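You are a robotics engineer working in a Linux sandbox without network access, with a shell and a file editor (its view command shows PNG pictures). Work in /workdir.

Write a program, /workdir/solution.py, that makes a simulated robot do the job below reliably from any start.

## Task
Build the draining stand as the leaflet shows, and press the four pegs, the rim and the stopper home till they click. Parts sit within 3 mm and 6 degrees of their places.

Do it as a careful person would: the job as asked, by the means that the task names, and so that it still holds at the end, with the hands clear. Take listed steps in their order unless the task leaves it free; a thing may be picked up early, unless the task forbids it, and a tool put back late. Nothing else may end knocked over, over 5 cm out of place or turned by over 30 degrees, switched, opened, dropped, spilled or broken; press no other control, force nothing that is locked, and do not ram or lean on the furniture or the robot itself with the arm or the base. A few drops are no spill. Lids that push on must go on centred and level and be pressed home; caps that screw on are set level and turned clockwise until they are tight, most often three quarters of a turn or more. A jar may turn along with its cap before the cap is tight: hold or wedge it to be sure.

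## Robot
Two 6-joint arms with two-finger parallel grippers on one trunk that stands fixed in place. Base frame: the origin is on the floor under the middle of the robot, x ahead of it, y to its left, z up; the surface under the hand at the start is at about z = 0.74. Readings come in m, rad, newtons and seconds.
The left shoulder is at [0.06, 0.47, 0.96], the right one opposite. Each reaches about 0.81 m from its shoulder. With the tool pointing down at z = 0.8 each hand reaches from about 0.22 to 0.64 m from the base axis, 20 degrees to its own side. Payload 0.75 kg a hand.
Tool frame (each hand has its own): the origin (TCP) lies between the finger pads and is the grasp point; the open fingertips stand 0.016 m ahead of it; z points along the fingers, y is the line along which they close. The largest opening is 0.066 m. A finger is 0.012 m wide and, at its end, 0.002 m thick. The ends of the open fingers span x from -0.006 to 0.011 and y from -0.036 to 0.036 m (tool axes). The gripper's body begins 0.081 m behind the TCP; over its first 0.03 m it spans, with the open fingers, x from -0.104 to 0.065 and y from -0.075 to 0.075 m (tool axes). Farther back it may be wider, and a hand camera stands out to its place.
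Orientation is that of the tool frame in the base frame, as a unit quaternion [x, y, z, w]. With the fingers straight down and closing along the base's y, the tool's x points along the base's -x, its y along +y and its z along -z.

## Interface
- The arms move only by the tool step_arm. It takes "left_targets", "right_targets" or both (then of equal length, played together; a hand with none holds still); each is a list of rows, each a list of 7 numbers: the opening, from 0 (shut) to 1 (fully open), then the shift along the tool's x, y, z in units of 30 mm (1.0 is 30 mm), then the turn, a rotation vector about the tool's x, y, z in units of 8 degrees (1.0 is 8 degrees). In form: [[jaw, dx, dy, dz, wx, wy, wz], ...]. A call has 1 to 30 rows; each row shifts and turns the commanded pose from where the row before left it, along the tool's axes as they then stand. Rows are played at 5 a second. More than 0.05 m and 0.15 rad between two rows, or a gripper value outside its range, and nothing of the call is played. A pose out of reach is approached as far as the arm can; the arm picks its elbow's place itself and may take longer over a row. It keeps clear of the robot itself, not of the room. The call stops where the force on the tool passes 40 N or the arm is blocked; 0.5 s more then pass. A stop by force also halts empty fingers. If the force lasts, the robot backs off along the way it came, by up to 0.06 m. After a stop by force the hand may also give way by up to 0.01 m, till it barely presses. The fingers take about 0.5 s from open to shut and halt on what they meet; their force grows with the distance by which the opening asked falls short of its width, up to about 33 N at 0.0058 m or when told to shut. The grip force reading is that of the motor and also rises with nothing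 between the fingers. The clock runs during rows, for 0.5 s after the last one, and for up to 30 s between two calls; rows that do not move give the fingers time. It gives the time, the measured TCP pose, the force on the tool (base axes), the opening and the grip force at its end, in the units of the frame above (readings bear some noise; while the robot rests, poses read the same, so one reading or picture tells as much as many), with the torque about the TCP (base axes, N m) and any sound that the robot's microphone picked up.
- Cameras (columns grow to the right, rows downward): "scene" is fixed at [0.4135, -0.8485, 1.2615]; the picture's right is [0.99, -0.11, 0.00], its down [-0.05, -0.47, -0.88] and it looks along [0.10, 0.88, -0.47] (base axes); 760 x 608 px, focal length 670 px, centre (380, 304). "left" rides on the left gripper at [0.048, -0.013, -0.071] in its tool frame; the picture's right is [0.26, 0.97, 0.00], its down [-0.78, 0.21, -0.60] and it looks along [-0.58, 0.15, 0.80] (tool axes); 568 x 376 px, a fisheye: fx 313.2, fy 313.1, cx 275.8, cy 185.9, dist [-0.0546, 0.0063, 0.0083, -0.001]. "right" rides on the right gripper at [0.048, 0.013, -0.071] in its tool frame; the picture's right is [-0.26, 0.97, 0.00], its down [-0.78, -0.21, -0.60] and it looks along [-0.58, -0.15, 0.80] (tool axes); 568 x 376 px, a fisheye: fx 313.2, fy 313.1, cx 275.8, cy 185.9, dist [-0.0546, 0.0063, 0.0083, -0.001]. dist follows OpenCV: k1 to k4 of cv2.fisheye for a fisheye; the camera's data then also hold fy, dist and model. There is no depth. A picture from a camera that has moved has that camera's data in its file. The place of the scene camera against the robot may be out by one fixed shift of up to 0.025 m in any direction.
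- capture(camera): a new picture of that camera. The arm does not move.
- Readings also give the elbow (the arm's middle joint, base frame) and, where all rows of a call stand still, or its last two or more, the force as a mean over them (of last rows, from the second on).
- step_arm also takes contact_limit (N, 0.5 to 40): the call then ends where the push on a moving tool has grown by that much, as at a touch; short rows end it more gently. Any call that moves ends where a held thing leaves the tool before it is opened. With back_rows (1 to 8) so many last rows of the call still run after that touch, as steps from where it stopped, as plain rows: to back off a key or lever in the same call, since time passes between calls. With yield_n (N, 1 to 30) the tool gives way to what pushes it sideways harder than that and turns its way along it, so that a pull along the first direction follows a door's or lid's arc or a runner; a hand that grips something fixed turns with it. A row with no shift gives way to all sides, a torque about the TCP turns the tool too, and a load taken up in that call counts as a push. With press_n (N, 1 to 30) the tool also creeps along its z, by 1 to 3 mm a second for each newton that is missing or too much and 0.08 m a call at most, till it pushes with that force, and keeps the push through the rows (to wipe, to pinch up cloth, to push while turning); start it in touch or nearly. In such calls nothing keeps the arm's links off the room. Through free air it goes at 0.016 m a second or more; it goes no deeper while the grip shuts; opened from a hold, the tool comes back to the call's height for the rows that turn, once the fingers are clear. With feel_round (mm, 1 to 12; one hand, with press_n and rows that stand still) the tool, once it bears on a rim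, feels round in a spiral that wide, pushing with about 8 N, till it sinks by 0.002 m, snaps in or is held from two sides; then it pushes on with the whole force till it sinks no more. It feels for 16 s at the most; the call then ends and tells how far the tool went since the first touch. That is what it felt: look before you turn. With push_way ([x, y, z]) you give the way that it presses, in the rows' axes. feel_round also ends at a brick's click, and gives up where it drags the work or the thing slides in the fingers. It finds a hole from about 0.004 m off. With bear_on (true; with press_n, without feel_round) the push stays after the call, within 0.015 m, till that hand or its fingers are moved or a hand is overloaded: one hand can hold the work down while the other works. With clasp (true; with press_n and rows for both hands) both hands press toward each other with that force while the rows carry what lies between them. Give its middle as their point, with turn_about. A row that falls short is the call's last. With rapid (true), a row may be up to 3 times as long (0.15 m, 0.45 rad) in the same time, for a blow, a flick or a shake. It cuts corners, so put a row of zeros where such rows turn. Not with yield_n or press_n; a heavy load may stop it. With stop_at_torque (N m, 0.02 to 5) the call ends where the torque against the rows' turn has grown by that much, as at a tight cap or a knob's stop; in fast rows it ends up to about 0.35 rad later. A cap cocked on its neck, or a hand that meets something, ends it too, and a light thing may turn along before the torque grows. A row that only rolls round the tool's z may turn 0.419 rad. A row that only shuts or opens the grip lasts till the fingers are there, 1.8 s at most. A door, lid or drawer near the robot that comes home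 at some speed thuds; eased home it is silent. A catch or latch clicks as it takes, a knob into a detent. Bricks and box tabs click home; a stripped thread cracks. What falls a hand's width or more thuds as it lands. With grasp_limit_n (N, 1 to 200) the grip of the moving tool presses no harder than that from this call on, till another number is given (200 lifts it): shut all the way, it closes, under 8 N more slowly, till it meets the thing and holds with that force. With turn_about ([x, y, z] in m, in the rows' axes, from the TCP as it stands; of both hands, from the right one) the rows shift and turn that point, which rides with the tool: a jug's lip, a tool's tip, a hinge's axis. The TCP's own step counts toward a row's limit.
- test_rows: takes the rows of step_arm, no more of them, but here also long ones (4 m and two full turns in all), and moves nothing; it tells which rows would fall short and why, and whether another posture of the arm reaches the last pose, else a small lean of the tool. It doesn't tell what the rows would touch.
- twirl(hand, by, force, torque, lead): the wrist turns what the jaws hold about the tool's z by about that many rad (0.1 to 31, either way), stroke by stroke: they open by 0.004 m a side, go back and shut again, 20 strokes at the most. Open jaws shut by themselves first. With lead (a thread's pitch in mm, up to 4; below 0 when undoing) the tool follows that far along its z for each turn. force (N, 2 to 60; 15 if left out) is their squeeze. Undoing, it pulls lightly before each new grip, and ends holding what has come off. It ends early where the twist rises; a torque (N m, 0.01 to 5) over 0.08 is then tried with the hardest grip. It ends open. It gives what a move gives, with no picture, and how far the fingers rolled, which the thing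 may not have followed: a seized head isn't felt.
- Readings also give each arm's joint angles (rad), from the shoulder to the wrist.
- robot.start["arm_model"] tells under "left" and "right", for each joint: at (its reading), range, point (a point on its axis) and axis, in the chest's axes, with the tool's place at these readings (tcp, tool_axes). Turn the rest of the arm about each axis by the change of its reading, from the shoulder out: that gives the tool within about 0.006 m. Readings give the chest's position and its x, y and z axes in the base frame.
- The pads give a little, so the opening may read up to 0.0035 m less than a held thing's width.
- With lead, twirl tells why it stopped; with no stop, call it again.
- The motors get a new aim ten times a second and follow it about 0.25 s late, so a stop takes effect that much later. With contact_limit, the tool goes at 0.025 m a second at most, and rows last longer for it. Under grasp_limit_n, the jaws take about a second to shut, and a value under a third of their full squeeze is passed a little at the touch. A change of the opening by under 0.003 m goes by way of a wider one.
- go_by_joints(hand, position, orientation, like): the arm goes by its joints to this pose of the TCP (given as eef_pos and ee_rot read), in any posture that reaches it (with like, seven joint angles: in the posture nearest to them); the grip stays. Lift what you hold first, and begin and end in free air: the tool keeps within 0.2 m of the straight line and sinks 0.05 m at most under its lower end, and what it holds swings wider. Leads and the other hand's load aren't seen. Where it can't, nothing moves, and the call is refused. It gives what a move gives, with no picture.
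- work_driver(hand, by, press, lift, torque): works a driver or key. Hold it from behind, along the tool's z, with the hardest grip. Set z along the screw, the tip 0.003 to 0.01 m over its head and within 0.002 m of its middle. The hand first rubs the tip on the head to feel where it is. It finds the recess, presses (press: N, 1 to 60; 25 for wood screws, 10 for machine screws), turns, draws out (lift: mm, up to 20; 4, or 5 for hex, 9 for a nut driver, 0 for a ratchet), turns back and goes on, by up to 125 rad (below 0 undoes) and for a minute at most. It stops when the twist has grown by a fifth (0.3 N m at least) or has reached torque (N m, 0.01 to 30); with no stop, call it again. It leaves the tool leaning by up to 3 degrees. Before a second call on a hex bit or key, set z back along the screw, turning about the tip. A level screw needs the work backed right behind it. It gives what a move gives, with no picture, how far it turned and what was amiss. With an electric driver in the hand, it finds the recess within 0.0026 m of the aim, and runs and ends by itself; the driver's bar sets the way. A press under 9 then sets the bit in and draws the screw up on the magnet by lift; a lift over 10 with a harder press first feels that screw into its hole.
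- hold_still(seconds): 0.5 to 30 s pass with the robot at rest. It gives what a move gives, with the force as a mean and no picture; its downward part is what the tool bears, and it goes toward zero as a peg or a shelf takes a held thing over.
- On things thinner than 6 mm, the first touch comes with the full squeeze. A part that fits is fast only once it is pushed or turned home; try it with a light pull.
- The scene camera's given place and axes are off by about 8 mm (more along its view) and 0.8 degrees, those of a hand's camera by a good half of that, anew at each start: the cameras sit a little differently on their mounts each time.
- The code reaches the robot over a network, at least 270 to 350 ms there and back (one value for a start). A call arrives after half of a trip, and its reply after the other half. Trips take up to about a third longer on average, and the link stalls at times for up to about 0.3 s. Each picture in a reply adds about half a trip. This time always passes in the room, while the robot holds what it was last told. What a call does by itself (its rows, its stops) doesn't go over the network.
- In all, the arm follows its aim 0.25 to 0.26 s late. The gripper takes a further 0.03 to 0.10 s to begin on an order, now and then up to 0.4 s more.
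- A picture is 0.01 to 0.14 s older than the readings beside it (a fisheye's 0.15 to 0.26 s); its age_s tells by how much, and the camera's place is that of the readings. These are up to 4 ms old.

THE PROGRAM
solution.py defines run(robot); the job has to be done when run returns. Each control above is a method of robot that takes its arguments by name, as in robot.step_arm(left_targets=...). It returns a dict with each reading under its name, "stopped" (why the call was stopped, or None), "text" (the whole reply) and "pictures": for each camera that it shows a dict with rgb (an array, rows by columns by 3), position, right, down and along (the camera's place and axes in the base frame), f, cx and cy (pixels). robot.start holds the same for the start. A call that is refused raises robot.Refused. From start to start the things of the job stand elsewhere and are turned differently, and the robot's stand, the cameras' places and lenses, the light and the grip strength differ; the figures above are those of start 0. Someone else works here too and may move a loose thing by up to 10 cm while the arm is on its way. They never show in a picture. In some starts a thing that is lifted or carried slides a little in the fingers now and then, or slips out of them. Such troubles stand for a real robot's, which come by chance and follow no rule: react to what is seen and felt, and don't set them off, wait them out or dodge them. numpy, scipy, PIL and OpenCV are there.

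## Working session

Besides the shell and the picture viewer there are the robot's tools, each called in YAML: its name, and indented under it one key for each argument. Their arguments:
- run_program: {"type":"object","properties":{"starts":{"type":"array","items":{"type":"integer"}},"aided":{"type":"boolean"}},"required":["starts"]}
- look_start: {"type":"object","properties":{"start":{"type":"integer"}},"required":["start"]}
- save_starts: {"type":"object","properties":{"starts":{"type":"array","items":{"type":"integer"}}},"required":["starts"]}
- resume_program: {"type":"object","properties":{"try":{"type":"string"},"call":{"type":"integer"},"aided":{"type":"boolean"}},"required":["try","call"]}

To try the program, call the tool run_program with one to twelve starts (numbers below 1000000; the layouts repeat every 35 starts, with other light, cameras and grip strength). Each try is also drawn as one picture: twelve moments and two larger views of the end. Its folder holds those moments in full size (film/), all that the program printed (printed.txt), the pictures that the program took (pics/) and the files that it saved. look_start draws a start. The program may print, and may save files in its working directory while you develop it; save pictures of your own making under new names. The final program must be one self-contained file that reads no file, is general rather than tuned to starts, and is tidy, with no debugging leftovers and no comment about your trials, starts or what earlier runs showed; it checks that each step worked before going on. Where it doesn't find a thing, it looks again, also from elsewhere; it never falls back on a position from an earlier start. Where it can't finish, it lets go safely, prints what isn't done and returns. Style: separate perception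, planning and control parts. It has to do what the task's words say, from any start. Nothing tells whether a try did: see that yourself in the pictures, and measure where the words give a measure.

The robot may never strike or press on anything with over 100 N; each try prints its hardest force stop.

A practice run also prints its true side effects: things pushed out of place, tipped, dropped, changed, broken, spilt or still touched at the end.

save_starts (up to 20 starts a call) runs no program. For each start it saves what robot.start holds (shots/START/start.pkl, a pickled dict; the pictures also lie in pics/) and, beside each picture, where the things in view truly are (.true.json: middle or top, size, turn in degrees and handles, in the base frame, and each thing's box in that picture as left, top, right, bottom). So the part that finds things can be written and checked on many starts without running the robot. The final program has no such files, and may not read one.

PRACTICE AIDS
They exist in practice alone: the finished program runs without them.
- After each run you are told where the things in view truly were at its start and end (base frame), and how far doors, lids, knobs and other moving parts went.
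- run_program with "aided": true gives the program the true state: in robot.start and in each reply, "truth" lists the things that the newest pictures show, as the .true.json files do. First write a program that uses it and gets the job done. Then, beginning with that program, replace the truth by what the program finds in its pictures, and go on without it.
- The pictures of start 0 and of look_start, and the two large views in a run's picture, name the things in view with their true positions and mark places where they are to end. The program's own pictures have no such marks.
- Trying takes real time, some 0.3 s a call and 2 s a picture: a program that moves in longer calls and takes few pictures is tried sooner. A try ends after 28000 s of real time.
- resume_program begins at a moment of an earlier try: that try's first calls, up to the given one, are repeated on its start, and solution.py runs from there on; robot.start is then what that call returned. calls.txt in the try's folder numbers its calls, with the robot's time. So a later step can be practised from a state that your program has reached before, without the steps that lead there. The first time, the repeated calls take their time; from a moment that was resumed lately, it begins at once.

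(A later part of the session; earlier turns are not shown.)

```bash
cd /workdir; cat src/k_control.py src/i_planning.py
```

```text
from j_grasping import *  # DEV
# ======================================================================================
# Control, part 1: moving a soft arm with friction to where it is truly wanted.
# ======================================================================================

STIFFNESS = np.array([60, 110, 165, 15, 37, 10.0])      # N m per rad
JITTER = scatter(0.35 * MM, 2.5e-3)                     # of the motors' aim
ROW_SHIFT, ROW_TURN = 0.03, 8 * DEG                     # the units of a row
MAX_SHIFT, MAX_TURN, MAX_ROWS = 0.047, 0.14, 30


class Setback(Exception):
    """A step did not go as planned."""


class Trail:
    """A Kalman filter over how far each joint trails its aim, and over the error with which that aim is reckoned here.

    The rows of its terms are friction, more friction under load, sag under load, and what changes from place to place.
    """

    USUAL = np.array([(2.5, 10, 4.5, 1, 2.3, 1), (0, 16, 2, 0, 0, 0), (0, -34, -4, 0, -5, 0), (0, 0, 0, 0, 0, 0)]) * 1e-3
    SPREAD = np.array([(1.2, 3, 2, 0.7, 1, 0.7), (0, 3, 1, 0, 0, 0), (0, 8, 6, 8, 6, 0), (1, 2, 1.5, 1.2, 1.2, 1.2)]) * 1e-3
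    LOCAL, AIM = slice(18, 24), slice(24, 30)

    def __init__(self, arm):
        self.arm, self.terms = arm, self.USUAL.copy()
        self.covariance = np.diag(np.r_[self.SPREAD.ravel() ** 2, np.zeros(6)])
        self.doubt_aim(8 * MM, 12e-3)

    def doubt_aim(self, shift, angle):
        self.covariance[self.AIM], self.covariance[:, self.AIM] = 0, 0
        to_origin = lever(self.arm.tool()[:3, 3], np.zeros(3))
        self.covariance[self.AIM, self.AIM] = to_origin @ scatter(shift, angle) @ to_origin.T

    def factors(self, joints, heading):
        load = self.arm.loads(joints)
        return np.stack(np.broadcast_arrays(heading, heading * np.abs(load), load, 1), axis=-2)

    def lead(self, joints, heading):
        """By how much the aims must lead postures whose joints head one way (1), the other (-1) or nowhere (0)."""
        return np.sum(self.factors(joints, heading) * self.terms, axis=-2)

    def wander(self, travel):
        keep = np.exp(-travel / SLACK_RANGE)
        self.terms[3] *= keep
        self.covariance[self.LOCAL] *= keep
        self.covariance[:, self.LOCAL] *= keep
        self.covariance[self.LOCAL, self.LOCAL] += np.diag(self.SPREAD[3] ** 2) * (1 - keep ** 2)

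    def learn(self, aim, heading):
        """Learns from where the joints came to rest behind an aim; returns the motion that corrects the reckoned aim."""
        joints, chain, moved = self.arm.joints, self.arm.chain, np.abs(heading) > 0.99
        to_joints = np.linalg.inv(chain.jacobian(joints))
        rows = np.hstack([*map(np.diag, self.factors(joints, heading)), to_joints @ lever(np.zeros(3), chain.forward(joints)[:3, 3])])[moved]
        noise = (to_joints @ JITTER @ to_joints.T + 1e-6 * np.eye(6))[moved][:, moved]
        excess, spread = (aim - joints - self.lead(joints, heading))[moved], rows @ self.covariance @ rows.T
        oddness = excess @ np.linalg.solve(spread + noise, excess) / max(len(excess), 1)
        gain = self.covariance @ rows.T @ np.linalg.inv(spread + noise * (1 + (oddness / 3) ** 2))
        change = gain @ excess
        self.covariance -= gain @ rows @ self.covariance
        self.terms += change[:24].reshape(4, 6)
        if oddness > 5:
            self.covariance[self.AIM, self.AIM] *= 2
        hook('trail', self, oddness, chain.jacobian(joints) @ (aim - joints - self.lead(joints, heading)))  # DEV
        return nudged(np.eye(4), -change[self.AIM])


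class Ear:
    """Keeps in mind whether a click has been heard."""

    def __init__(self):
        self.clicked = False

    def listen(self, reply):
        self.clicked |= any(line.startswith("heard") and ("snap" in line or "click" in line) for line in reply["text"].splitlines())
        if 'heard' in reply: hook('say', f'   heard {reply["heard"]}')  # DEV
        return reply


class Hand:
    """Drives one arm, and keeps track of the aim that the robot holds for it."""

    def __init__(self, robot, scene, arm, ear):
        self.robot, self.scene, self.arm, self.ear = robot, scene, arm, ear
        self.aim, self.jaw, self.trail = arm.told_tool(robot.start), 1.0, Trail(arm)
        self.reply, self.width = robot.start, 0.0

    def read(self, reply):
        self.reply = self.ear.listen(reply)
        for arm in self.scene.arms:
            arm.move_to(arm.chain.backward(arm.told_tool(reply)))
            arm.gap = float(reply[arm.name + "_finger_gap"])

    def rows_to(self, aims, jaws):
        rows, last = [], self.aim
        for aim, jaw in zip(aims, jaws):
            step = difference(aim, last)
            count = int(max(norm(step[:3]) / MAX_SHIFT, norm(step[3:]) / MAX_TURN)) + 1
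            for between in [nudged(last, step * k / count) for k in range(1, count + 1)]:
                local = inverse(last) @ between
                rows.append(([float(jaw), *map(float, local[:3, 3] / ROW_SHIFT), *map(float, turn_of(local[:3, :3]) / ROW_TURN)], between))
                last = between
        return rows

    def play(self, aims, jaws):
        """Sends aims, as the robot reckons poses, one to a row."""
        rows = self.rows_to(aims, jaws)
        for first in range(0, len(rows), MAX_ROWS):
            chunk = rows[first:first + MAX_ROWS]
            try:
                self.read(self.robot.step_arm(**{self.arm.name + "_targets": [row for row, _ in chunk]}))
            except self.robot.Refused as refusal:
                raise Setback(f"a move of the {self.arm.name} arm was refused: {refusal}") from None
            self.aim, self.jaw = chunk[-1][1], chunk[-1][0][0]
            stopped, held = self.reply["stopped"], self.scene.held(self.arm)
            if stopped:
                self.guess_aim()
            if held and (self.arm.gap < 0.5 * self.width or "left the tool" in (stopped or "")):
                held.lose()
                raise Setback(f"the {held.kind.name} slipped out of the fingers")
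            if stopped:
                raise Setback(f"the {self.arm.name} arm was {stopped}")

    def guess_aim(self):
        """After a stop the aim is only known from the load on the motors."""
        name, chain, joints = self.arm.name, self.arm.chain, self.arm.joints
        torques = chain.jacobian(joints).T @ np.r_[self.reply[name + "_contact_force"], self.reply[name + "_torque"]]
        self.aim = chain.forward(joints + self.trail.lead(joints, 0) - torques / STIFFNESS)
        self.trail.doubt_aim(5 * MM, 10e-3)

    def follow(self, postures, gap=None, push=None, last_gap=None):
        """Goes through postures, leading each joint by its friction.

        The fingers take the one gap before the move and the other at its end. It ends with the motors
        relaxed or, given a push (N), bearing down with about that.
        """
        chain, trail, start = self.arm.chain, self.trail, self.arm.joints
        trail.wander(norm(postures[-1] - start))
        heading = np.clip(np.diff(np.vstack([start, postures]), axis=0) / 0.6e-3, -1, 1)
        aims = postures + trail.lead(postures, heading)
        if push is None:
            ending = [aims[-1], aims[-1], postures[-1] + trail.lead(postures[-1], heading[-1] * (0.3, 0.3, 0.3, 1, 1, 1))]
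        else:
            jacobian = chain.jacobian(postures[-1])
            sinking = np.clip(np.linalg.solve(jacobian, np.r_[-EZ, 0, 0, 0]) / 0.4, -1, 1)
            edge = postures[-1] + trail.lead(postures[-1], sinking)
            ending = [edge - share * push * jacobian[2] / STIFFNESS for share in (0.6, 1, 1)]
        jaw = self.jaw if gap is None else gap / OPENING
        poses = [self.aim] * int(jaw != self.jaw) + list(chain.forward(np.vstack([aims, ending])))
        self.play(poses, [jaw] * (len(poses) - 2) + [jaw if last_gap is None else last_gap / OPENING] * 2)
        if push is None:
            self.aim = trail.learn(aims[-1], heading[-1]) @ self.aim

    def travel(self, goal, gap=None):
        """Goes through free air to a posture, slowly where there is little room; the fingers have a gap when it is there."""
        legs = route(Room(self.scene, self.arm, min(self.arm.gap, gap or OPENING)), goal)
        if legs is None:
            raise Setback(f"the {self.arm.name} arm has no free way")
        postures = []
        for line, clearance in legs:
            pace = np.clip(1.3 * np.minimum(clearance[:-1], clearance[1:]), 12 * MM, 45 * MM)
            steps = np.maximum(sweep_length(self.arm, line[:-1], line[1:]) / pace, np.abs(np.diff(line, axis=0)).max(axis=1) / 0.13)
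            clock = np.r_[0, np.cumsum(steps)]
            ticks = np.linspace(0, clock[-1], int(clock[-1]) + 2)[1:]
            ticks = np.r_[ticks[:-1], clock[-1] - 0.2 * ticks[0], clock[-1]]
            postures.append(np.array([np.interp(ticks, clock, column) for column in line.T]).T)
        self.follow(np.vstack(postures or [goal]), gap if gap and gap < self.arm.gap - 2 * MM else None, last_gap=gap)

    def glide(self, goal, spacing=12 * MM, **options):
        """Takes the tool straight to a true pose."""
        postures = straight_line(self.arm, self.arm.tool(), goal, spacing)
        if np.isnan(postures).any() or np.abs(np.diff(np.vstack([self.arm.joints, postures]), axis=0)).max() > 0.5:
            raise Setback(f"the {self.arm.name} arm cannot reach along a straight way")
        self.follow(postures, **options)

    def settle(self, goal, tolerance, point=np.zeros(3), tries=3, **options):
        """Glides to a true pose, and corrects until a point that rides on the tool is near enough to its place."""
        for _ in range(tries):
            self.glide(goal, 9 * MM, **options)
            miss = carry(self.arm.tool(), point) - carry(goal, point)
            hook('say', f'   settle {miss.reshape(-1) * 1e3}')  # DEV
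            if np.linalg.norm(miss * (1, 1, 0.6), axis=-1).max() < tolerance:
                break
        return miss

    def widest(self, joints, gap):
        """The full opening if there is room to open that far at a posture, else the given gap."""
        rooms = [Room(self.scene, self.arm, wider) for wider in np.linspace(gap, OPENING, 4)[1:]]
        return OPENING if min(room.clearance(joints[None])[0] for room in rooms) > 4 * MM else gap

    def rise(self, height):
        """Goes straight up, or as nearly so as the arm reaches; empty fingers then open wide if they have room."""
        goal = raised(self.arm, self.arm.joints, height)
        if goal is None:
            raise Setback(f"the {self.arm.name} arm cannot rise")
        self.glide(self.arm.tool(goal), 9 * MM, last_gap=self.widest(goal, self.jaw * OPENING) if self.jaw else None)

    def shut(self):
        self.play([self.aim] * 2, [0, 0])
        self.width = self.arm.gap

    def relax(self):
        """Takes the load off the motors where the hand is."""
        self.play([self.unloaded_aim()] * 2, [self.jaw] * 2)

    def open(self, gap):
        """Relaxes, and then opens the fingers."""
        self.play([self.unloaded_aim()] * 4, [self.jaw] * 2 + [gap / OPENING] * 2)

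    def unloaded_aim(self):
        return self.arm.chain.forward(self.arm.joints + self.trail.lead(self.arm.joints, 0))

    def snap(self):
        """A view from where the hand is."""
        return self.scene.view(self.arm, self.ear.listen(self.robot.capture(camera=self.arm.name))["pictures"][self.arm.name])
from h_finding import *  # DEV
# ======================================================================================
# Planning, part 1: room to move, and ways through it.
# ======================================================================================

FAR = 40 * MM               # clearances are not told beyond this
TRAVEL_ROOM = 22 * MM       # kept on the way, save near its ends
MAX_SPAN = 0.598            # from the shoulder to the wrist

FINGER_POINTS = np.vstack([Hull(hull).surface(spacing * MM) for hull, spacing in zip(finger_hulls(0)[::2], (7, 13, 14))])
BODY_POINTS = {side: np.vstack([Hull(hull).surface(17 * MM) for hull in body_hulls(side)]) for side in (1, -1)}


def gripper_points(arm, gap):
    """Points on the gripper in the tool's frame, and the room that each needs: none at the fingertips."""
    finger = FINGER_POINTS + (0, gap / 2, 0)
    points = np.vstack([finger, finger * (1, -1, 1), BODY_POINTS[arm.side]])
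    return points, 7 * MM * ramp(-points[:, 2], 0, 80 * MM)


def arm_body(arm, joints=None):
    """An arm as an obstacle: shapes with their poses."""
    elbow, wrist, tool = arm.links(arm.joints if joints is None else joints)
    line = np.vstack([np.linspace(wrist, elbow, 10), np.linspace(elbow, arm.chain.shoulder, 10)])
    return [(gripper_shape(arm.side, round(arm.gap, 2)), tool), (Shape([], [Beads(line / MM, 48)]), np.eye(4))]


@lru_cache(maxsize=None)
def gripper_shape(side, gap):
    return Shape([], [Hull(hull) for hull in finger_hulls(gap) + body_hulls(side)])


def within_limits(arm, joints):
    """Which postures lie inside the joints' ranges, with the elbow and the wrist still bent."""
    low, high = arm.chain.limits.T + [[0.04], [-0.04]]
    span = np.linalg.norm(arm.chain.links(np.nan_to_num(joints))[1] - arm.chain.shoulder, axis=-1)
    return np.all((joints > low) & (joints < high), axis=-1) & (joints[..., 4] > 0.2) & (span < MAX_SPAN)


def strain(arm, joints):
    """How awkward postures are: 0 in the middle of the reach, about 1 at its ends."""
    span = np.linalg.norm(arm.chain.links(joints)[1] - arm.chain.shoulder, axis=-1)
    return ramp(span, 0.55, MAX_SPAN) ** 2 + ramp(-joints[..., 4], -0.6, -0.2) ** 2 \
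        + ramp(np.abs(joints[..., 5]), 2.4, 3.0) ** 2 + ramp(np.abs(joints[..., 3]), 1.2, 2.4) ** 2 + ramp(joints[..., 4], 1.9, 2.2)


class Room:
    """How far an arm stays from everything else. With load, what it holds counts as part of it."""

    def __init__(self, scene, arm, gap=None, ignore=(), load=True, alone=False):
        self.arm, held = arm, scene.held(arm)
        self.points, self.radii = gripper_points(arm, arm.gap if gap is None else gap)
        if held and load:
            skin = carry(held.unknown.value, held.shape.skin)
            self.points, self.radii = np.vstack([self.points, skin]), np.r_[self.radii, np.zeros(len(skin))]
        self.obstacles = scene.bodies(held, *ignore) + ([] if alone else arm_body(scene.other(arm)))
        if scene.mat.found:
            self.obstacles.append((EASEL, scene.mat.pose))
        self.floor = TABLE_TOP if scene.surveyed else TABLE_TOP + 0.125

    def clearance(self, joints):
        """The clearance at each of many postures."""
        elbow, wrist, tools = self.arm.links(joints)
        forearm = wrist[:, None] + np.linspace(0, 1, 8)[:, None] * (elbow - wrist)[:, None]
        points = np.concatenate([self.points @ np.swapaxes(tools[:, :3, :3], 1, 2) + tools[:, None, :3, 3], forearm], axis=1)
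        radii = np.broadcast_to(np.r_[self.radii, np.full(8, 45 * MM)], points.shape[:2]).ravel()
        flat = points.reshape(-1, 3)
        gaps = np.minimum(flat[:, 2] - self.floor, np.maximum(flat[:, 0] - 0.2, flat[:, 2] - 0.88)) - radii
        for shape, place in self.obstacles:
            middle, half = carry(place, shape.middle), np.abs(place[:3, :3]) @ (shape.high - shape.middle) + FAR + 10 * MM
            near = np.flatnonzero(np.abs(flat[:, 2] - middle[2]) < half[2])
            near = near[(np.abs(flat[near, 1] - middle[1]) < half[1]) & (np.abs(flat[near, 0] - middle[0]) < half[0])]
            if len(near):
                gaps[near] = np.minimum(gaps[near], shape.distance(carry(inverse(place), flat[near])) - radii[near])
        return np.minimum(gaps.reshape(len(joints), -1).min(axis=1), FAR)


def sweep_length(arm, a, b):
    """About how far the fastest point of the gripper travels between postures."""
    first, second = arm.chain.forward(a), arm.chain.forward(b)
    twist = np.linalg.norm(first[..., :3, :3] - second[..., :3, :3], axis=(-2, -1)) / np.sqrt(2)
    return np.linalg.norm(first[..., :3, 3] - second[..., :3, 3], axis=-1) + 0.11 * twist


def joint_line(arm, a, b, spacing):
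    rough = np.linspace(a, b, 9)
    return np.linspace(a, b, int(sweep_length(arm, rough[:-1], rough[1:]).sum() / spacing) + 2)


def straight_line(arm, start, goal, spacing):
    """The postures along a straight way between two poses of the tool."""
    step = difference(goal, start)
    count = int((norm(step[:3]) + 0.11 * norm(step[3:])) / spacing) + 1
    return arm.solve(np.array([nudged(start, step * t) for t in np.arange(1, count + 1) / count]))


def raised(arm, joints, height):
    """A posture with the tool higher up, drawn toward the shoulder if need be; None if there is none."""
    wrist, tool = arm.links(joints)[1:]
    inward = unit((arm.chain.shoulder - wrist) * (1, 1, 0))
    options = arm.solve(shifted(tool, height * EZ + np.outer(np.arange(0, 0.5, 0.05) * height, inward)))
    fine = within_limits(arm, options) & (np.abs(options - joints).max(axis=1) < 1.2)
    return options[np.argmax(fine)] if fine.any() else None


def route(room, goal):
    """Legs through free air from the arm's posture to another, each as postures and clearances; None if there is no way."""
    arm, start = room.arm, room.arm.joints
    ends = np.array([start, goal])
    at_ends = np.minimum(room.clearance(ends), TRAVEL_ROOM)
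    legs = {}

    def leg(a, b):
        key = (a.tobytes(), b.tobytes())
        if key not in legs:
            line = joint_line(arm, a, b, 14 * MM)
            need = np.min([at_end + 0.25 * np.maximum(sweep_length(arm, line, end) - 20 * MM, 0) for end, at_end in zip(ends, at_ends)], axis=0)
            room_left = room.clearance(line)
            legs[key] = (line, room_left) if np.all(room_left > np.minimum(need, TRAVEL_ROOM) - 2.5 * MM) else None
        return legs[key]

    def through(*postures):
        found = []
        for a, b in zip(postures, postures[1:]):
            if norm(a - b) > 1e-6:
                found.append(leg(a, b))
                if found[-1] is None:
                    return None
        return found

    ups, downs = ([end] + [q for q in (raised(arm, end, h) for h in (0.05, 0.1, 0.16)) if q is not None] for end in ends)
    pairs = sorted(itertools.product(range(len(ups)), range(len(downs))), key=sum)
    for i, k in pairs:
        found = through(start, ups[i], downs[k], goal)
        if found is not None:
            return found
    random = np.random.default_rng(0)
    for attempt in range(60):
        i, k = random.integers(len(ups)), random.integers(len(downs))
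        via = ups[i] + random.uniform(0, 1, 6) * (downs[k] - ups[i]) + random.normal(0, 0.1 + attempt / 150, 6) - (0, 0.35, -0.25, 0, 0, 0)
        found = through(start, ups[i], via, downs[k], goal) if within_limits(arm, via) else None
        if found is not None:
            return found
    return None


# ======================================================================================
# Planning, part 2: where to look from.
# ======================================================================================


def looking(arm, eye, target):
    """The posture that puts the hand's camera at one point with another in the clear upper part of its picture."""
    along = unit(np.subtract(target, eye))
    right = unit(np.cross(EZ, along))
    camera = pose(eye, np.c_[right, np.cross(along, right), along] @ turn(-EX * 8 * DEG))
    return arm.solve(camera @ inverse(arm.mount.value))


def seen_from(scene, arm, joints, points, own=()):
    """Which of some points the hand's camera would see at a posture; own are the things that they lie on."""
    camera = arm.tool(joints) @ arm.mount.value
    eye = camera[:3, 3]
    shown = arm.lens.open_at(arm.lens.pixels(carry(inverse(camera), points)), 20)
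    for shape, place in scene.bodies(scene.mat, *own) + arm_body(scene.other(arm)):
        if shown.any():
            back = inverse(place)
            shown[shown] = ~shape.hides(carry(back, eye), carry(back, points[shown] + 3 * MM * unit(eye - points[shown])), 0)
    return shown


def view_worth(scene, arm, joints, points, own, beside):
    """How much a posture's view tells about some points; best from near by, and across the line of sight from beside."""
    way = points.mean(axis=0) - (arm.tool(joints) @ arm.mount.value)[:3, 3]
    worth = seen_from(scene, arm, joints, points, own).mean() ** 1.5 * min(0.15 / norm(way), 1)
    worth *= 1 - 0.5 * ramp(-unit(way)[2], 0.7, 1.0) - 0.5 * ramp(unit(way)[2], -0.3, -0.1)
    for eye in beside:
        worth *= 0.35 + 0.65 * ramp(angle_between(way, points.mean(axis=0) - eye), 0.1, 0.9)
    return worth


def vantage(scene, arm, points, own, beside, keep_off, random, nearest=0.13):
    """A free posture from which the hand's camera sees some points well, with its worth; keep_off are further obstacles."""
    count = 4000
    lean = np.c_[random.normal(0, 0.55, (count, 2)), np.zeros(count)]
    axes = Rotation.from_rotvec(lean).as_matrix() @ about_z(random.uniform(-np.pi, np.pi, count)) @ UPTURNED @ arm.mount.value[:3, :3]
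    ways = unit(np.c_[random.uniform(-0.35, 0.35, count), random.uniform(-0.4, 0.05, count), np.ones(count)])
    distances = random.uniform(nearest, 0.34, count)
    sights = np.einsum("nij,nj->ni", axes, ways)
    joints = arm.solve(pose(points.mean(axis=0) - distances[:, None] * sights, axes) @ inverse(arm.mount.value))
    fine = within_limits(arm, joints) & (sights[:, 2] < -0.2)
    joints, distances = joints[fine], distances[fine]
    effort = 1 + 0.08 * np.abs(joints - arm.joints).max(axis=1) + 0.1 * strain(arm, joints)
    room = Room(scene, arm, OPENING)
    room.obstacles += list(keep_off)
    best, order, tried = (None, 0.0, 0.0), np.argsort(distances * effort), 0
    for batch in np.array_split(order, len(order) // 40 + 1):
        if tried > 45 or not len(batch):
            break
        for k in batch[room.clearance(joints[batch]) > 25 * MM]:
            worth = view_worth(scene, arm, joints[k], points, own, beside)
            tried += 1
            if worth / effort[k] > best[2]:
                best = (joints[k], worth, worth / effort[k])
    return best[:2]
```

```bash
cd /workdir; cat src/h_finding.py; cat dev/t7.py dev/t6.py dev/par.sh dev/live.py; cat tr.py
```

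```text
from g_scene import *  # DEV
# ======================================================================================
# Perception, part 4: finding the kit with arms that are not yet calibrated, and finding loose things.
# ======================================================================================


def lock_on_mat(scene, view):
    """Corrects a rough belief by laying the mat, less the base, over the blue of a picture."""
    scene.enter(view)
    picture, mat = view.picture, scene.mat
    pixels = np.mgrid[4:picture.width:7, 4:picture.height:7].reshape(2, -1).T
    blue, *others = (picture.colours[colour][pixels[:, 1], pixels[:, 0]] for colour in (BLUE, WOOD, BROWN, GREEN, BLACK))
    usable = picture.open_at(pixels) & (np.max(others, axis=0) < 0.3) & (picture.sights(pixels)[:, 2] < -0.35)
    blue, sights, eye = blue[usable], picture.sights(pixels[usable]), picture.pose[:3, 3]
    base_place = inverse(mat.pose) @ scene.base.pose

    def expected(place, width):
        start, ways = carry(inverse(place), eye), sights @ place[:3, :3]

        def outside(shape, frame, z):
            points = carry(inverse(frame), start + ways * ((z - start[2]) / ways[:, 2])[:, None])
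            return (np.abs(points[:, :2]) - shape.high[:2]).max(axis=1)

        inside = np.min([-outside(MAT.shape, np.eye(4), 0)] + [outside(BASE.shape, base_place, z) for z in (0, 17 * MM)], axis=0)
        return 0.5 + 0.5 * np.tanh(inside / width)

    rows, place = scene.against_camera(view, mat), mat.pose
    stiffness = np.linalg.inv(scene.belief.spread(rows) + FIT_NOISE)
    for width in np.repeat([40, 25, 15, 9, 5], 5) * MM:
        now = expected(place, width)
        slope = np.stack([(expected(nudged(place, 1e-5 * step), width) - now) / 1e-5 for step in np.eye(6)], axis=1)
        information = 0.3 * slope.T @ slope
        place = nudged(place, np.linalg.solve(information + stiffness, 0.3 * slope.T @ (blue - now) - stiffness @ difference(place, mat.pose)))
    moved = difference(place, mat.pose)
    scene.belief.learn(rows, information, (information + stiffness) @ moved, scatter(3 * MM, 0.4 * DEG))


def orient_base(scene, views):
    """Tells which way round the base lies, from its cup, spout and studs."""
    base, scores = scene.base, []
    for half_turn in (np.eye(4), flat_pose(0, 0, 0, np.pi)):
        fits = [align(view.picture, base.shape, base.pose @ half_turn, scatter(2 * MM, 0.5 * DEG), scene.bodies(base)) for view in views]
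        scores.append(sum(fit.found for fit in fits if fit))
    if scores[1] > scores[0]:
        base.unknown.value = base.pose @ flat_pose(0, 0, 0, np.pi)


def lay_out_kit(scene):
    """Expects the holders on the mat, and the hoops and pegs in them."""
    for holder, place, slots, parts in ((scene.hoop_holder, HOOP_HOLDER_PLACE, HOOP_SLOTS, scene.hoops),
                                        (scene.peg_holder, PEG_HOLDER_PLACE, PEG_SLOTS, scene.pegs)):
        holder.expect(scene.mat.pose @ place, lying_flat(5 * MM, 1.5 * DEG), scene.mat)
        for part, slot in zip(parts, slots):
            part.expect(holder.pose @ slot, part.play(lying_flat(0.5 * MM, 0.7 * DEG, 0.3 * MM, 1.2 * DEG), place=holder.pose @ slot), holder)
            part.rests_on = holder


def balance(scene, arm, views):
    """Finds a camera's colour cast from the tints of the mat, the base and the holders."""
    swatches = ((scene.mat, (-0.225, 0.21), range(-140, 141, 40), range(-380, 381, 40), 0),
                (scene.base, (0, 0), (-100, -50, 0, 50), (-40, -20, 35), FLOOR),
                (scene.peg_holder, (0.09, -0.215), (-17, 17), (-45, 0, 45), 22),
                (scene.hoop_holder, (0.11, -0.28), (-44, 44), (-72, -36, 0, 36, 72), 22))
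    casts = [[] for _ in swatches]
    for view in views:
        scene.enter(view)
        tints = view.picture.tints()
        for found, (thing, tint, xs, ys, z) in zip(casts, swatches):
            pixels = view.picture.project(carry(thing.pose, np.array(list(itertools.product(xs, ys, [z]))) * MM))
            column, row = np.rint(pixels[view.picture.open_at(pixels)]).astype(int).T
            found += list((tints[row, column] - tint)[view.picture.colours[thing.kind.colour][row, column] > 0.5])
    arm.cast = np.mean([np.median(found, axis=0) for found in casts if len(found) > 10] or [(0, 0)], axis=0)
    for view in views:
        view.picture.colours = view.picture.classify(arm.cast)


# Each round through the views starts from a share of the first doubt, and trusts a single fit more than the last round did.
CALIBRATION = ((1.0, scatter(3 * MM, 0.6 * DEG), 1), (0.3, scatter(1 * MM, 0.25 * DEG), -1), (0.1, scatter(0.3 * MM, 0.1 * DEG), 1), (0.05, FIT_NOISE, -1))


def calibrate(scene, views):
    """Finds the errors of both arms and the fixed part of the kit from the survey's views; tells how well they agree."""
    for arm in scene.arms:
        scene.fit_mount(arm, [view for view in views if view.arm is arm])
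    scene.mat.expect(MAT_PLACE, lying_flat(60 * MM, 3 * DEG))
    scene.base.expect(MAT_PLACE @ BASE_PLACE, lying_flat(12 * MM, 3 * DEG), scene.mat)
    for _ in range(2):
        for arm in scene.arms:
            arm.distrust()
        scene.mat.expect(scene.mat.pose, lying_flat(60 * MM, 3 * DEG))
        scene.base.expect(scene.mat.pose @ BASE_PLACE, lying_flat(12 * MM, 3 * DEG), scene.mat)
        for view in views:
            lock_on_mat(scene, view)
    lay_out_kit(scene)
    for arm in scene.arms:
        balance(scene, arm, [view for view in views if view.arm is arm])
    rough = scene.belief.covariance.copy()
    for share, noise, order in CALIBRATION:
        scene.belief.covariance, scene.noise = share * rough, noise
        for view in views[::order]:
            scene.observe([view])
        orient_base(scene, views)
        hook('pass', scene, views)  # DEV
    return tally([fit for view in views for fit in view.fits.values()])[1]


CELL = 4 * MM
WORK_AREA = (-0.19, 0.37, -0.62, 0.62)      # the table top round the middle of the mat: x from, to, y from, to
VIEW_NOISE = scatter(0.6 * MM, 0.3 * DEG)


class FloorMap:
    """Where, seen from above, several views agree on a colour that no known thing accounts for."""

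    def __init__(self, scene, views, height, by_spots, unsure):
        x0, x1, y0, y1 = WORK_AREA + np.repeat(scene.mat.pose[:2, 3], 2)
        self.cells = np.stack(np.meshgrid(np.arange(x0, x1, CELL), np.arange(y0, y1, CELL), [0.0], indexing="ij"), axis=-1)[:, :, 0]
        self.levels = scene.level(self.cells)
        self.cells[..., 2] = self.levels + height
        points, self.sightings = self.cells.reshape(-1, 3), []
        for view in views:
            picture, eye = view.picture, view.picture.pose[:3, 3]
            pixels = picture.project(points + (22 * MM * unit((eye - points) * (1, 1, 0.3)) if by_spots else 0))
            shown = np.flatnonzero(picture.open_at(pixels) & (unit(points - eye)[:, 2] < -0.3))
            beyond = points[shown] + (points[shown] - eye) * (height / (eye[2] - points[shown, 2]))[:, None]
            for shape, place in scene.bodies(scene.mat, None if by_spots else scene.base, *unsure) + [(EASEL, scene.mat.pose)]:
                clear = ~shape.hides(carry(inverse(place), eye), carry(inverse(place), beyond), 3 * MM)
                shown, beyond = shown[clear], beyond[clear]
            weight = np.zeros(len(points))
            weight[shown] = np.linalg.norm(points[shown] - eye, axis=1) ** -3
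            self.sightings.append((view, pixels.reshape(self.cells.shape[:2] + (2,)), weight.reshape(self.cells.shape[:2])))

    def evidence(self, colour):
        total, count = 0, 1e-9
        for view, pixels, weight in self.sightings:
            image = np.minimum(5 * view.blobs.map(STEEL, 4), 1) if colour == STEEL else view.picture.colours[colour]
            total, count = total + weight * sample(image, pixels), count + weight
        told = (count > 0.1) & ((colour != WHITE) | (self.levels > TABLE_TOP))
        return np.where(told, total / (count + 8) - 0.3, -0.25).astype(np.float32)


def resting(shape, rotation, x, y, level):
    """The pose in which a thing, so turned, rests on a level with its middle over a point."""
    middle = rotation @ shape.middle
    return pose((x - middle[0], y - middle[1], level - (shape.skin @ rotation[2]).min()), rotation)


def footprint(shape, rotation):
    flat = (shape.skin - shape.middle) @ rotation[:2].T / CELL
    half = int(shape.size / CELL) + 3
    image = np.zeros((2 * half + 1,) * 2, np.uint8)
    cv2.fillConvexPoly(image, cv2.convexHull(np.rint(flat[:, ::-1] + half).astype(np.int32)), 1)
    return image.astype(np.float32)


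def guesses(scene, kind, views, unsure=()):
    """Poses in which a loose thing of a kind may lie, with the covariance of each; the unsure things hide nothing."""
    found = []
    for rest in kind.rests:
        height = np.ptp(kind.shape.skin @ rest[2])
        floor = FloorMap(scene, views, 0.6 * height, kind is SLEEVE, unsure)
        evidence = floor.evidence(kind.colour)
        upright = abs(rest[2, 2]) > 0.9
        period = np.pi if upright or kind in (SLEEVE,) else 2 * np.pi
        yaws = [0.0] if kind.round and upright else np.arange(0, period, 7.5 * DEG if kind.shape.size > 0.06 else 30 * DEG)
        prints = [footprint(kind.shape, turn(EZ * yaw) @ rest) for yaw in yaws]
        scores = np.array([cv2.filter2D(evidence, -1, p, borderType=cv2.BORDER_CONSTANT) / p.sum() for p in prints])
        for _ in range(3):
            _, i, k = np.unravel_index(np.argmax(scores), scores.shape)
            order = np.argsort(-scores[:, i, k])[:1 if kind.shape.size > 0.06 else None]
            for n in order if scores[:, i, k].max() > -0.2 else ():
                x, y = floor.cells[i, k, :2]
                found.append((scores[n, i, k], turn(EZ * yaws[n]) @ rest, x, y))
            near = np.linalg.norm(floor.cells[..., :2] - floor.cells[i, k, :2], axis=-1) < 0.03
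            scores[:, near | (cv2.warpAffine(prints[order[0]], np.array([[1., 0, k - len(prints[0]) // 2], [0, 1, i - len(prints[0]) // 2]]), near.shape[::-1]) > 0)] = -1
    best = max((score for score, *_ in found), default=0)
    return [guess for score, rotation, x, y in found if score + 0.3 > 0.6 * (best + 0.3) for guess in supports(scene, kind, rotation, x, y)]


def supports(scene, kind, rotation, x, y):
    """How a thing may rest over a point: flat on the mat or the table, or leaning on the mat's edge."""
    shape = kind.shape
    on_mat = np.mean(scene.level(carry(resting(shape, rotation, x, y, 0), shape.skin)) > TABLE_TOP)
    local = carry(inverse(scene.mat.pose), (x, y, 0))
    beyond = np.abs(local[:2]) - MAT.shape.high[:2]
    shift, yaw = (9 * MM, 12 * DEG) if kind is SLEEVE else (4 * MM, 4 * DEG if shape.size > 0.06 else 12 * DEG)
    flat = [level for level, possible in ((MAT_TOP, on_mat > 0.3), (TABLE_TOP, on_mat < 0.2)) if possible]
    options = [(resting(shape, rotation, x, y, level), lying_flat(shift, yaw, 0.2 * MM, 0.2 * DEG), 1.0) for level in flat]
    if 0 < on_mat < 0.75:
        axis = int(np.argmax(beyond))
        hinge = np.cross(EZ, scene.mat.pose[:3, axis] * np.sign(local[axis]))
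        reach = np.ptp(shape.skin @ rotation.T @ np.cross(hinge, EZ))
        for share in (0.95, 0.5):
            tilt = np.arctan2(MAT_TOP - TABLE_TOP, share * reach)
            place = resting(shape, turn(hinge * tilt) @ rotation, x, y, TABLE_TOP)
            options.append((place, lying_flat(shift, yaw, 1.5 * MM, 0.3 * tilt), 0.9 if beyond.max() > -4 * MM else 0.75))
    return options


def trial(scene, thing, place, covariance, views):
    """Fits a guess to several views in turn: the pose that comes of it and the share of its edges that are found."""
    others, covariance = scene.bodies(*scene.riders(thing)), thing.play(covariance, place=place) + thing.spin(place, 7 * DEG)
    for view in views[:3]:
        fit = align(view.picture, thing.shape, place, covariance + FIT_NOISE, others, view.blobs)
        if fit and fit.agreement > 0.25:
            softened = np.linalg.solve(np.eye(6) + fit.information @ VIEW_NOISE, fit.information)
            place, covariance = fit.pose, np.linalg.inv(np.linalg.inv(covariance + FIT_NOISE) + 0.3 * softened)
    fits = [fit for fit in (refine(view.picture, thing.shape, place, place, VIEW_NOISE, others, (3, 2)) for view in views) if fit]
    return place, sum(fit.agreement * fit.share for fit in fits) / (sum(fit.share for fit in fits) + 0.15)


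def best_views(scene, thing, place, views, count):
    def worth(view):
        return shown_edges(view.picture, thing.shape, place, scene.bodies(*scene.riders(thing)))[1] / norm(view.picture.pose[:3, 3] - place[:3, 3])
    return sorted(views, key=worth, reverse=True)[:count]


def best_guess(scene, thing, candidates, views):
    """The score, the fitted pose and the covariance of the candidate that the views bear out best."""
    best = (0.0, None, None)
    for place, covariance, liking in candidates:
        chosen = best_views(scene, thing, place, views, 4)
        fitted, agreement = trial(scene, thing, place, covariance, chosen)
        hook('trial', scene, thing, place, fitted, agreement * liking, chosen)  # DEV
        if agreement * liking > best[0]:
            best = (agreement * liking, fitted, covariance)
    return best


def find_loose(scene, thing, views, hints=()):
    """Looks for a lost thing in some views, anywhere on the table and at some likely poses; tells whether it was found."""
    likely = [(place, scatter(3 * MM, 4 * DEG), 1.0) for place in hints]
    score, place, covariance = best_guess(scene, thing, likely + guesses(scene, thing.kind, views), views)
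    if score > 0.4:
        thing.expect(place, thing.play(np.minimum(covariance, scatter(2 * MM, 3 * DEG)), place=place) + thing.spin(place, 2 * DEG), scene.mat)
    hook('found', scene, thing, score)  # DEV
    return thing.found


def find_carrier(scene, thing, views):
    """Looks for the base or a holder anywhere on the table, and moves the parts on it along; tells whether it was found."""
    candidates = [(thing.pose, lying_flat(5 * MM, 2 * DEG), 1.0)]
    for place, _, _ in guesses(scene, thing.kind, views, scene.riders(thing)):
        yaw = yaw_of(thing.pose) + wrap(yaw_of(place) - yaw_of(thing.pose), np.pi)
        candidates.append((flat_pose(*place[:2, 3], scene.level(place[:3, 3]), yaw), lying_flat(8 * MM, 4 * DEG), 1.0))
    score, place, _ = best_guess(scene, thing, candidates, views)
    if score > 0.4:
        scene.shake(scene.riders(thing), lying_flat(2 * MM, 1 * DEG), place @ inverse(thing.pose))
    hook('found', scene, thing, score)  # DEV
    return score > 0.4
"""plans a whole build offline from a stored scene, with things teleported"""
from live import *
def plan_all(S,name):
    B=Builder.__new__(Builder); B.scene=S; B.stretches=leaflet(S); t0=time.time(); out=[]
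    def put(t,place,on=None): t.expect(place,scatter(1e-4,1e-4)); t.rests_on=on
    for a in S.arms: a.joints=a.solve(pose((0.27, 0.46 * a.side, 1.02), DOWNWARD))
    for stretch in B.stretches:
        sh=choose_shift(S,stretch); out.append(f'[{sh[0]*1e3:.0f},{sh[1]*1e3:.0f}]')
        for t in in_the_way(S,sh) if norm(sh) else ():
            c,g,pl=plan_staging(S,t,lanes(S,sh)); out.append(f'aside {t.kind.name[:5]} {c:.1f}')
            if g: put(t,pl)
        for leg in (sh*EX,sh*EY):
            if norm(leg):
                facing = [unit(S.base.pose[:3, :3] @ np.multiply(hold.point, (1, 1, 0))) @ unit(leg) for hold in WALL_HOLDS]
                holds = [replace(hold, cost=0.5 * (1 - way)) for hold, way in zip(WALL_HOLDS, facing) if abs(way) > 0.7]
                g = best_grasp(S, S.base, shifted(S.base.pose, leg)[None], holds=holds); out.append(f'haul {g.arm.name[0]}{g.cost:.1f}' if g else 'HAUL NONE'); S.shake(S.stand(),0*np.eye(6),pose(leg))
        for st in stretch:
            g=B.choose_part(st); txt=f'{st.part.kind.name[:3]} '+(f'{g.arm.name[0]}{g.cost:.1f}' if g else 'NONE')
            if g is None or g.cost>2.5:
                c,f,pl=plan_staging(S,st.part,onward=st.release_place); txt+=f'(staged {c:.1f})'
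            out.append(txt); put(st.part,st.place,S.base)
    print(name,f'{time.time()-t0:.0f}s',' '.join(out),flush=True)
if __name__=='__main__':
  for s in sys.argv[1:]: plan_all(load_state(f'/tmp/S_{s}.pkl',None),s)
"""plans a whole build offline from a recorded survey, with things teleported"""
from t3 import *
for s in sys.argv[1:]:
    S,V,truth=survey_views(s); calibrate(S,V)
    for t in[S.bar,*S.rails,S.sleeve,S.rim,S.grid,S.stopper]: find_loose(S,t,V)
    for v in V: S.observe([v])
    S.surveyed=True
    from live import P
    P(open(f'/tmp/S_{s}.pkl','wb')).dump(S)
# par.sh script args...: runs a script on two halves of the arguments
s=$1; shift; export OMP_NUM_THREADS=1 OPENBLAS_NUM_THREADS=1
A=$(printf '%s\n' "$@" | awk 'NR%2==0'); B=$(printf '%s\n' "$@" | awk 'NR%2==1')
python $s $A > /tmp/a.txt 2>&1 & python $s $B > /tmp/b.txt 2>&1; wait; cat /tmp/a.txt /tmp/b.txt | cut -c1-${W:-250}
"""development wrapper: logs replies, draws overlays, keeps checkpoints; RESUME names a checkpoint file"""
import os; os.environ['OMP_NUM_THREADS']=os.environ['OPENBLAS_NUM_THREADS']='1'
from vis import *
import rec,traceback,io
KINDS={k.name:k for k in (MAT,HOOP_HOLDER,PEG_HOLDER,BASE,RAIL,BAR,HOOP,PEG,GRID,SLEEVE,RIM,STOPPER)}
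class P(pickle.Pickler):
    def persistent_id(s,o):
        if isinstance(o,Kind): return 'k'+o.name
        if isinstance(o,Shape): return next(('s'+k.name for k in KINDS.values() if k.shape is o),None)
        if isinstance(o,(rec.Rec,rec.Replay)): return 'robot'
        if isinstance(o,Blobs): return 'none'
def load_state(fn,robot):
    class U(pickle.Unpickler):
        def persistent_load(s,i): return robot if i=='robot' else None if i=='none' else KINDS[i[1:]] if i[0]=='k' else KINDS[i[1:]].shape
    return U(open(fn,'rb')).load()
def go(robot,resume=None,base=0,job=None,out='.',save=True):
    R=robot if isinstance(robot,rec.Replay) else rec.Rec(robot); say=open(out+'/say.txt','w',buffering=1); os.makedirs(out+'/ov',exist_ok=True); t0=time.time(); c0=time.process_time(); obs=open(out+'/obs.pkl','wb')
    def on(name,*a):
        n=R.n+base
        if name=='say': print(n,a[0],file=say)
        elif name=='observed' and a[0].surveyed:
            S,v=a; fits=v.fits
            if not hasattr(v,'n'): v.n=n-(1 if R.last==[v.arm.name,S.other(v.arm).name] else 0)
            cv2.imwrite(f'{out}/ov/{v.n:04d}{v.arm.name[0]}.jpg',draw(v.picture,fits,1.5,f'{v.n} {v.arm.name}'),[1,85])
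            pickle.dump(dict(n=v.n-base,arm=v.arm.name,cam=v.picture.pose,blocked=np.packbits(v.picture.blocked),things=[(t.kind.name,t.found,t.pose,t.holder and t.holder.name,t.rests_on is S.base,f.agreement if f else None,f.found if f else 0,f.share if f else 0) for t in S.things for f in [fits.get(t)]]),obs); obs.flush()
            last[v.arm.name]=fits
        elif name=='checkpoint':
            print(n,'== checkpoint',a[1].kind.name if a[1] else '',f'real {time.time()-t0:.0f} cpu {time.process_time()-c0:.0f}',file=say)
            if save: P(open(f'{out}/cp{n:04d}.pkl','wb')).dump(a[0])
        elif name=='held':
            b,t,seen=a; f=last[t.holder.name].get(t); print(n,f'   held {f.agreement if f else -1:.2f} gap {t.holder.gap*1e3:.1f}',file=say)
        elif name=='report':
            b,st,tag=a; e=st.errors(); arm=st.part.holder; ag=' '.join(f'{k[0]}{f[st.part].agreement:.2f}' for k,f in last.items() if f.get(st.part)) if tag[:4] in('over','left') else ''
            print(n,f'   {tag}: miss {e[0]*1e3:.2f} h {e[1]*1e3:.1f} tilt {e[2]/DEG:.1f} {ag}',(f'F {np.array(b.hands[arm].reply[arm.name+"_contact_force"])} gap {arm.gap*1e3:.1f}' if arm else ''),file=say)
        elif name=='found': print(n,'   found',a[1].kind.name,round(a[2],2),a[1].middle*1e3,f'T{angle_between(a[1].pose[:3,2],EZ)/DEG:.0f}',file=say)
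        elif name=='tracked': trail.write(f'{n} tracked {a[1].kind.name} {a[2]:.0f} {a[3]:.2f}\n')
        elif name=='trail': trail.write(f'{n} {a[0].arm.name} odd {a[1]:.1f} {a[2]*1e3}\n')
    last={}; trail=open(out+'/trail.txt','w',buffering=1)
    HOOKS[:]=[on]
    B=load_state(resume,R) if resume else Builder(R)
    try: (job or Builder.work)(B)
    except rec.End: pass
    except Exception: print(traceback.format_exc()[-1500:],file=say); print('CRASH',R.n+base,traceback.format_exc()[-200:])
    on('checkpoint',B,None)
    return B
import json,glob,pickle
for s in range(35):
    th={}
    for c in ['scene','left','right']:
        for t in json.load(open(f'shots/{s}/pics/000_{c}.true.json'))['things']:
            th[(t['name'],tuple(t['centre']))]=t
    d=pickle.load(open(f'shots/{s}/start.pkl','rb'))
    out=[]
    seen=set()
    for (n,c),t in th.items():
        if n in('plate hoop','glass peg'):
            if n in seen: continue
            seen.add(n)
        out.append(f"{n.split()[-1]} {c[0]*1000:.0f},{c[1]*1000:.0f},{c[2]*1000:.0f} y{t['yaw']:.0f}"+(f" T{t['tilt']}" if t['tilt'] else ''))
    print(s,' | '.join(out))
```

```bash
cd /workdir; python tr.py | cut -c1-420 | head -36; cat shots/17/pics/000_scene.true.json | head -c 900; ls /tmp/S_*
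```

```text
0 base 525,65,763 y-90 | rail 365,330,761 y-90 | rail 420,330,761 y-90 | bar 329,7,762 y-90 | hoop 550,435,802 y-90 | grid 381,-257,756 y-68 | sleeve 498,-407,768 y174 T90 | peg 585,-147,806 y-90
1 base 530,15,763 y-90 | rail 584,465,749 y175 | rail 376,372,761 y62 | bar 375,14,762 y-90 | hoop 553,385,802 y-90 | grid 489,-443,744 y70 | sleeve 570,-415,782 y83 | peg 591,-198,806 y-90
2 base 525,15,763 y-90 | rail 322,240,761 y82 | rail 437,420,760 y96 T6 | bar 370,15,762 y-90 | hoop 550,385,802 y-90 | grid 520,-226,756 y6 | sleeve 523,-423,782 y57 | peg 585,-197,806 y-90
3 base 525,15,763 y-90 | rail 331,311,761 y-99 | rail 439,307,761 y94 | bar 370,15,762 y-90 | hoop 550,385,802 y-90 | grid 457,-296,756 y-17 | sleeve 433,-374,794 y-14 | peg 585,-197,806 y-90
4 base 525,15,763 y-90 | rail 551,455,749 y3 | rail 420,280,761 y-90 | bar 331,116,762 y-88 | hoop 550,385,802 y-90 | grid 597,-430,744 y-68 | sleeve 671,-305,782 y-178 | peg 585,-197,806 y-90
5 base 529,20,763 y-89 | rail 357,247,761 y-106 | rail 420,283,761 y-89 | bar 374,17,762 y-89 | hoop 548,390,802 y-89 | grid 412,-366,756 y-1 | sleeve 512,-288,794 y6 | peg 593,-192,806 y-89
6 base 471,112,763 y-90 | rail 482,574,749 y-8 | rail 365,376,761 y-90 | bar 304,170,762 y-83 | hoop 494,482,802 y-90 | grid 416,-352,744 y-38 | sleeve 633,-156,782 y163 | peg 532,-100,806 y-90
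7 base 575,15,763 y-90 | rail 362,193,758 y-95 T29 | rail 461,303,761 y83 | bar 388,-43,762 y-83 | hoop 600,385,802 y-90 | grid 434,-228,756 y-41 | sleeve 594,-419,788 y105 T13 | peg 635,-197,806 y-90
8 base 525,15,763 y-90 | rail 365,280,761 y-90 | rail 420,280,761 y-90 | bar 370,15,762 y-90 | hoop 550,385,802 y-90 | grid 398,-308,756 y3 | sleeve 481,-283,794 y14 | peg 585,-197,806 y-90
9 base 525,15,763 y-90 | rail 365,280,761 y-90 | rail 560,446,749 y-178 | bar 366,47,762 y-81 | hoop 550,385,802 y-90 | grid 505,-447,744 y-163 | sleeve 335,-129,794 y-120 | peg 585,-197,806 y-90
10 base 478,111,763 y-89 | rail 314,374,761 y-89 | rail 373,505,761 y-105 | bar 323,109,762 y-89 | hoop 497,481,802 y-89 | grid 437,-153,756 y-76 | sleeve 445,-350,768 y9 T90 | peg 541,-100,806 y-89
11 base 525,15,763 y-90 | rail 520,472,749 y178 | rail 329,330,761 y102 | bar 344,-17,762 y-71 | hoop 550,385,802 y-90 | grid 522,-195,756 y-94 | sleeve 673,-333,782 y109 | peg 585,-197,806 y-90
12 base 525,15,763 y-90 | rail 463,450,749 y176 | rail 420,280,761 y-90 | bar 370,15,762 y-90 | hoop 550,385,802 y-90 | grid 499,-176,756 y-23 | sleeve 384,-458,768 y177 T90 | peg 585,-197,806 y-90
13 base 522,33,763 y-90 | rail 479,477,749 y-15 | rail 339,397,761 y91 | bar 355,97,762 y-89 | hoop 544,403,802 y-90 | grid 709,-307,744 y36 | sleeve 486,-342,794 y-111 | peg 583,-179,806 y-90
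14 base 521,35,763 y-91 | rail 339,373,761 y70 | rail 441,325,761 y-102 | bar 382,7,762 y-96 | hoop 551,405,802 y-91 | grid 412,-303,756 y5 | sleeve 431,-228,794 y13 | peg 578,-178,806 y-91
15 base 575,115,763 y-90 | rail 415,380,761 y-90 | rail 470,380,761 y-90 | bar 420,115,762 y-90 | hoop 600,485,802 y-90 | grid 395,-105,756 y59 | sleeve 540,-161,794 y-11 | peg 635,-97,806 y-90
16 base 525,15,763 y-90 | rail 351,301,761 y-110 | rail 445,437,759 y-103 T6 | bar 334,-19,762 y-100 | hoop 550,385,802 y-90 | grid 494,-348,756 y109 | sleeve 590,-429,782 y-91 | peg 585,-197,806 y-90
17 base 519,7,763 y-89 | rail 356,271,761 y-89 | rail 411,271,761 y-89 | bar 364,6,762 y-89 | hoop 540,378,802 y-89 | grid 760,-293,744 y61 | sleeve 487,-357,794 y-134 | peg 581,-205,806 y-89
18 base 530,126,763 y-89 | rail 352,305,761 y107 | rail 443,444,761 y-93 | bar 346,61,762 y100 | hoop 547,496,802 y-89 | grid 413,-130,756 y83 | sleeve 514,-336,768 y-4 T90 | peg 594,-86,806 y-89
19 base 575,15,763 y-90 | rail 415,280,761 y-90 | rail 499,341,761 y-84 | bar 404,-27,762 y85 | hoop 600,385,802 y-90 | grid 584,-438,744 y-2 | sleeve 521,-290,794 y3 | peg 635,-197,806 y-90
20 base 525,65,763 y-90 | rail 364,206,761 y-89 | rail 481,495,749 y-7 | bar 350,-33,762 y-100 | hoop 550,435,802 y-90 | grid 318,-187,756 y-118 T31 | sleeve 446,-140,794 y178 | peg 585,-147,806 y-90
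21 base 475,15,763 y-90 | rail 333,291,761 y97 | rail 403,279,761 y80 | bar 286,6,762 y-99 | hoop 500,385,802 y-90 | grid 460,-225,756 y72 | sleeve 458,-314,794 y-94 | peg 535,-197,806 y-90
22 base 525,15,763 y-90 | rail 365,280,761 y-90 | rail 455,278,761 y84 | bar 374,-4,762 y-78 | hoop 550,385,802 y-90 | grid 453,-197,756 y47 | sleeve 668,-315,782 y-19 | peg 585,-198,806 y-90
23 base 526,49,763 y-90 | rail 344,404,761 y-80 | rail 419,313,761 y-90 | bar 371,48,762 y-90 | hoop 548,419,802 y-90 | grid 703,-228,744 y145 | sleeve 512,-197,794 y-78 | peg 588,-163,806 y-90
24 base 525,15,763 y-90 | rail 378,341,761 y71 | rail 617,455,749 y-178 | bar 370,15,762 y-90 | hoop 550,385,802 y-90 | grid 738,-403,744 y176 | sleeve 437,-464,768 y-176 T90 | peg 585,-197,806 y-90
25 base 525,15,763 y-90 | rail 340,315,761 y-108 | rail 421,319,761 y91 | bar 329,-80,762 y88 | hoop 550,385,802 y-90 | grid 713,-242,744 y-99 | sleeve 587,-431,782 y101 | peg 585,-197,806 y-90
26 base 525,15,763 y-90 | rail 343,314,761 y91 | rail 464,288,761 y88 | bar 370,15,762 y-90 | hoop 550,385,802 y-90 | grid 431,-402,751 y-140 T17 | sleeve 471,-284,794 y-5 | peg 585,-197,806 y-90
27 base 578,18,763 y-89 | rail 411,278,761 y-89 | rail 512,335,761 y97 | bar 382,-21,762 y82 | hoop 593,388,802 y-89 | grid 439,-170,756 y-9 | sleeve 680,-413,788 y-176 T13 | peg 644,-193,806 y-89
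28 base 575,65,763 y-90 | rail 362,387,758 y95 T29 | rail 470,330,761 y-90 | bar 420,65,762 y-90 | hoop 600,435,802 y-90 | grid 392,-332,756 y29 | sleeve 538,-208,794 y-124 | peg 635,-147,806 y-90
29 base 541,-3,763 y96 | rail 368,337,761 y-85 | rail 603,456,749 y-12 | bar 370,15,762 y-90 | hoop 550,385,802 y-90 | grid 510,-399,751 y8 T19 | sleeve 490,-320,794 y-90 | peg 585,-197,806 y-90
30 base 525,15,763 y-90 | rail 431,361,761 y99 | rail 573,450,749 y-171 | bar 349,-12,762 y-67 | hoop 550,385,802 y-90 | grid 391,-328,756 y-1 | sleeve 469,-364,794 y-173 | peg 585,-197,806 y-90
31 base 475,115,763 y-90 | rail 315,380,761 y-90 | rail 368,472,761 y97 | bar 271,75,762 y92 | hoop 500,485,802 y-90 | grid 685,-210,744 y4 | sleeve 383,-282,794 y-125 | peg 535,-97,806 y-90
32 base 520,18,763 y-90 | rail 362,320,761 y-96 | rail 438,450,758 y76 T5 | bar 365,17,762 y-90 | hoop 543,389,802 y-90 | grid 444,-214,756 y-92 | sleeve 473,-415,788 y-173 T13 | peg 581,-194,806 y-90
33 base 517,13,763 y-90 | rail 449,427,749 y-1 | rail 318,213,761 y89 | bar 350,-40,762 y-93 | hoop 541,383,802 y-90 | grid 497,-237,756 y49 | sleeve 666,-273,788 y60 T14 | peg 578,-200,806 y-90
34 base 525,15,763 y-90 | rail 334,291,761 y81 | rail 446,378,761 y84 | bar 359,-52,762 y-102 | hoop 550,385,802 y-90 | grid 668,-313,744 y-114 | sleeve 317,-442,768 y175 T90 | peg 585,-197,806 y-90
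{"time_s": 0.0, "things": [{"name": "draining base", "centre": [0.519, 0.007, 0.763], "size": [0.29, 0.2, 0.022], "yaw": -89.0, "tilt": 0, "foot_top_z": [0.752, 0.774], "box": [241, 325, 447, 405]}, {"name": "plate rail", "centre": [0.356, 0.271, 0.761], "size": [0.204, 0.022, 0.018], "yaw": -89.0, "tilt": 0, "foot_top_z": [0.752, 0.77], "box": [161, 312, 205, 353]}, {"name": "plate rail", "centre": [0.411, 0.271, 0.761], "size": [0.204, 0.022, 0.018], "yaw": -89.0, "tilt": 0, "foot_top_z": [0.752, 0.77], "box": [193, 309, 240, 348]}, {"name": "peg bar", "centre": [0.364, 0.006, 0.762], "size": [0.204, 0.028, 0.02], "yaw": -89.0, "tilt": 0, "foot_top_z": [0.752, 0.772], "box": [202, 348, 266, 407]}, {"name": "plate hoop", "centre": [0.54, 0.378, 0.802], "size": [0.008, 0.08, 0.092], "yaw": -89.0, "tilt": 0, "foot_top_z": [0.756, 0.848], "box": [248, 260, 290, 301]}, {"name": "plate hoop"/tmp/S_009_start0.pkl
/tmp/S_009_start15.pkl
/tmp/S_009_start17.pkl
/tmp/S_009_start20.pkl
/tmp/S_009_start21.pkl
/tmp/S_009_start24.pkl
/tmp/S_009_start28.pkl
/tmp/S_009_start29.pkl
/tmp/S_009_start33.pkl
/tmp/S_009_start34.pkl
/tmp/S_009_start6.pkl
/tmp/S_009_start7.pkl
/tmp/S_012_start70.pkl
/tmp/S_012_start77.pkl
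/tmp/S_012_start78.pkl
/tmp/S_012_start99.pkl
```

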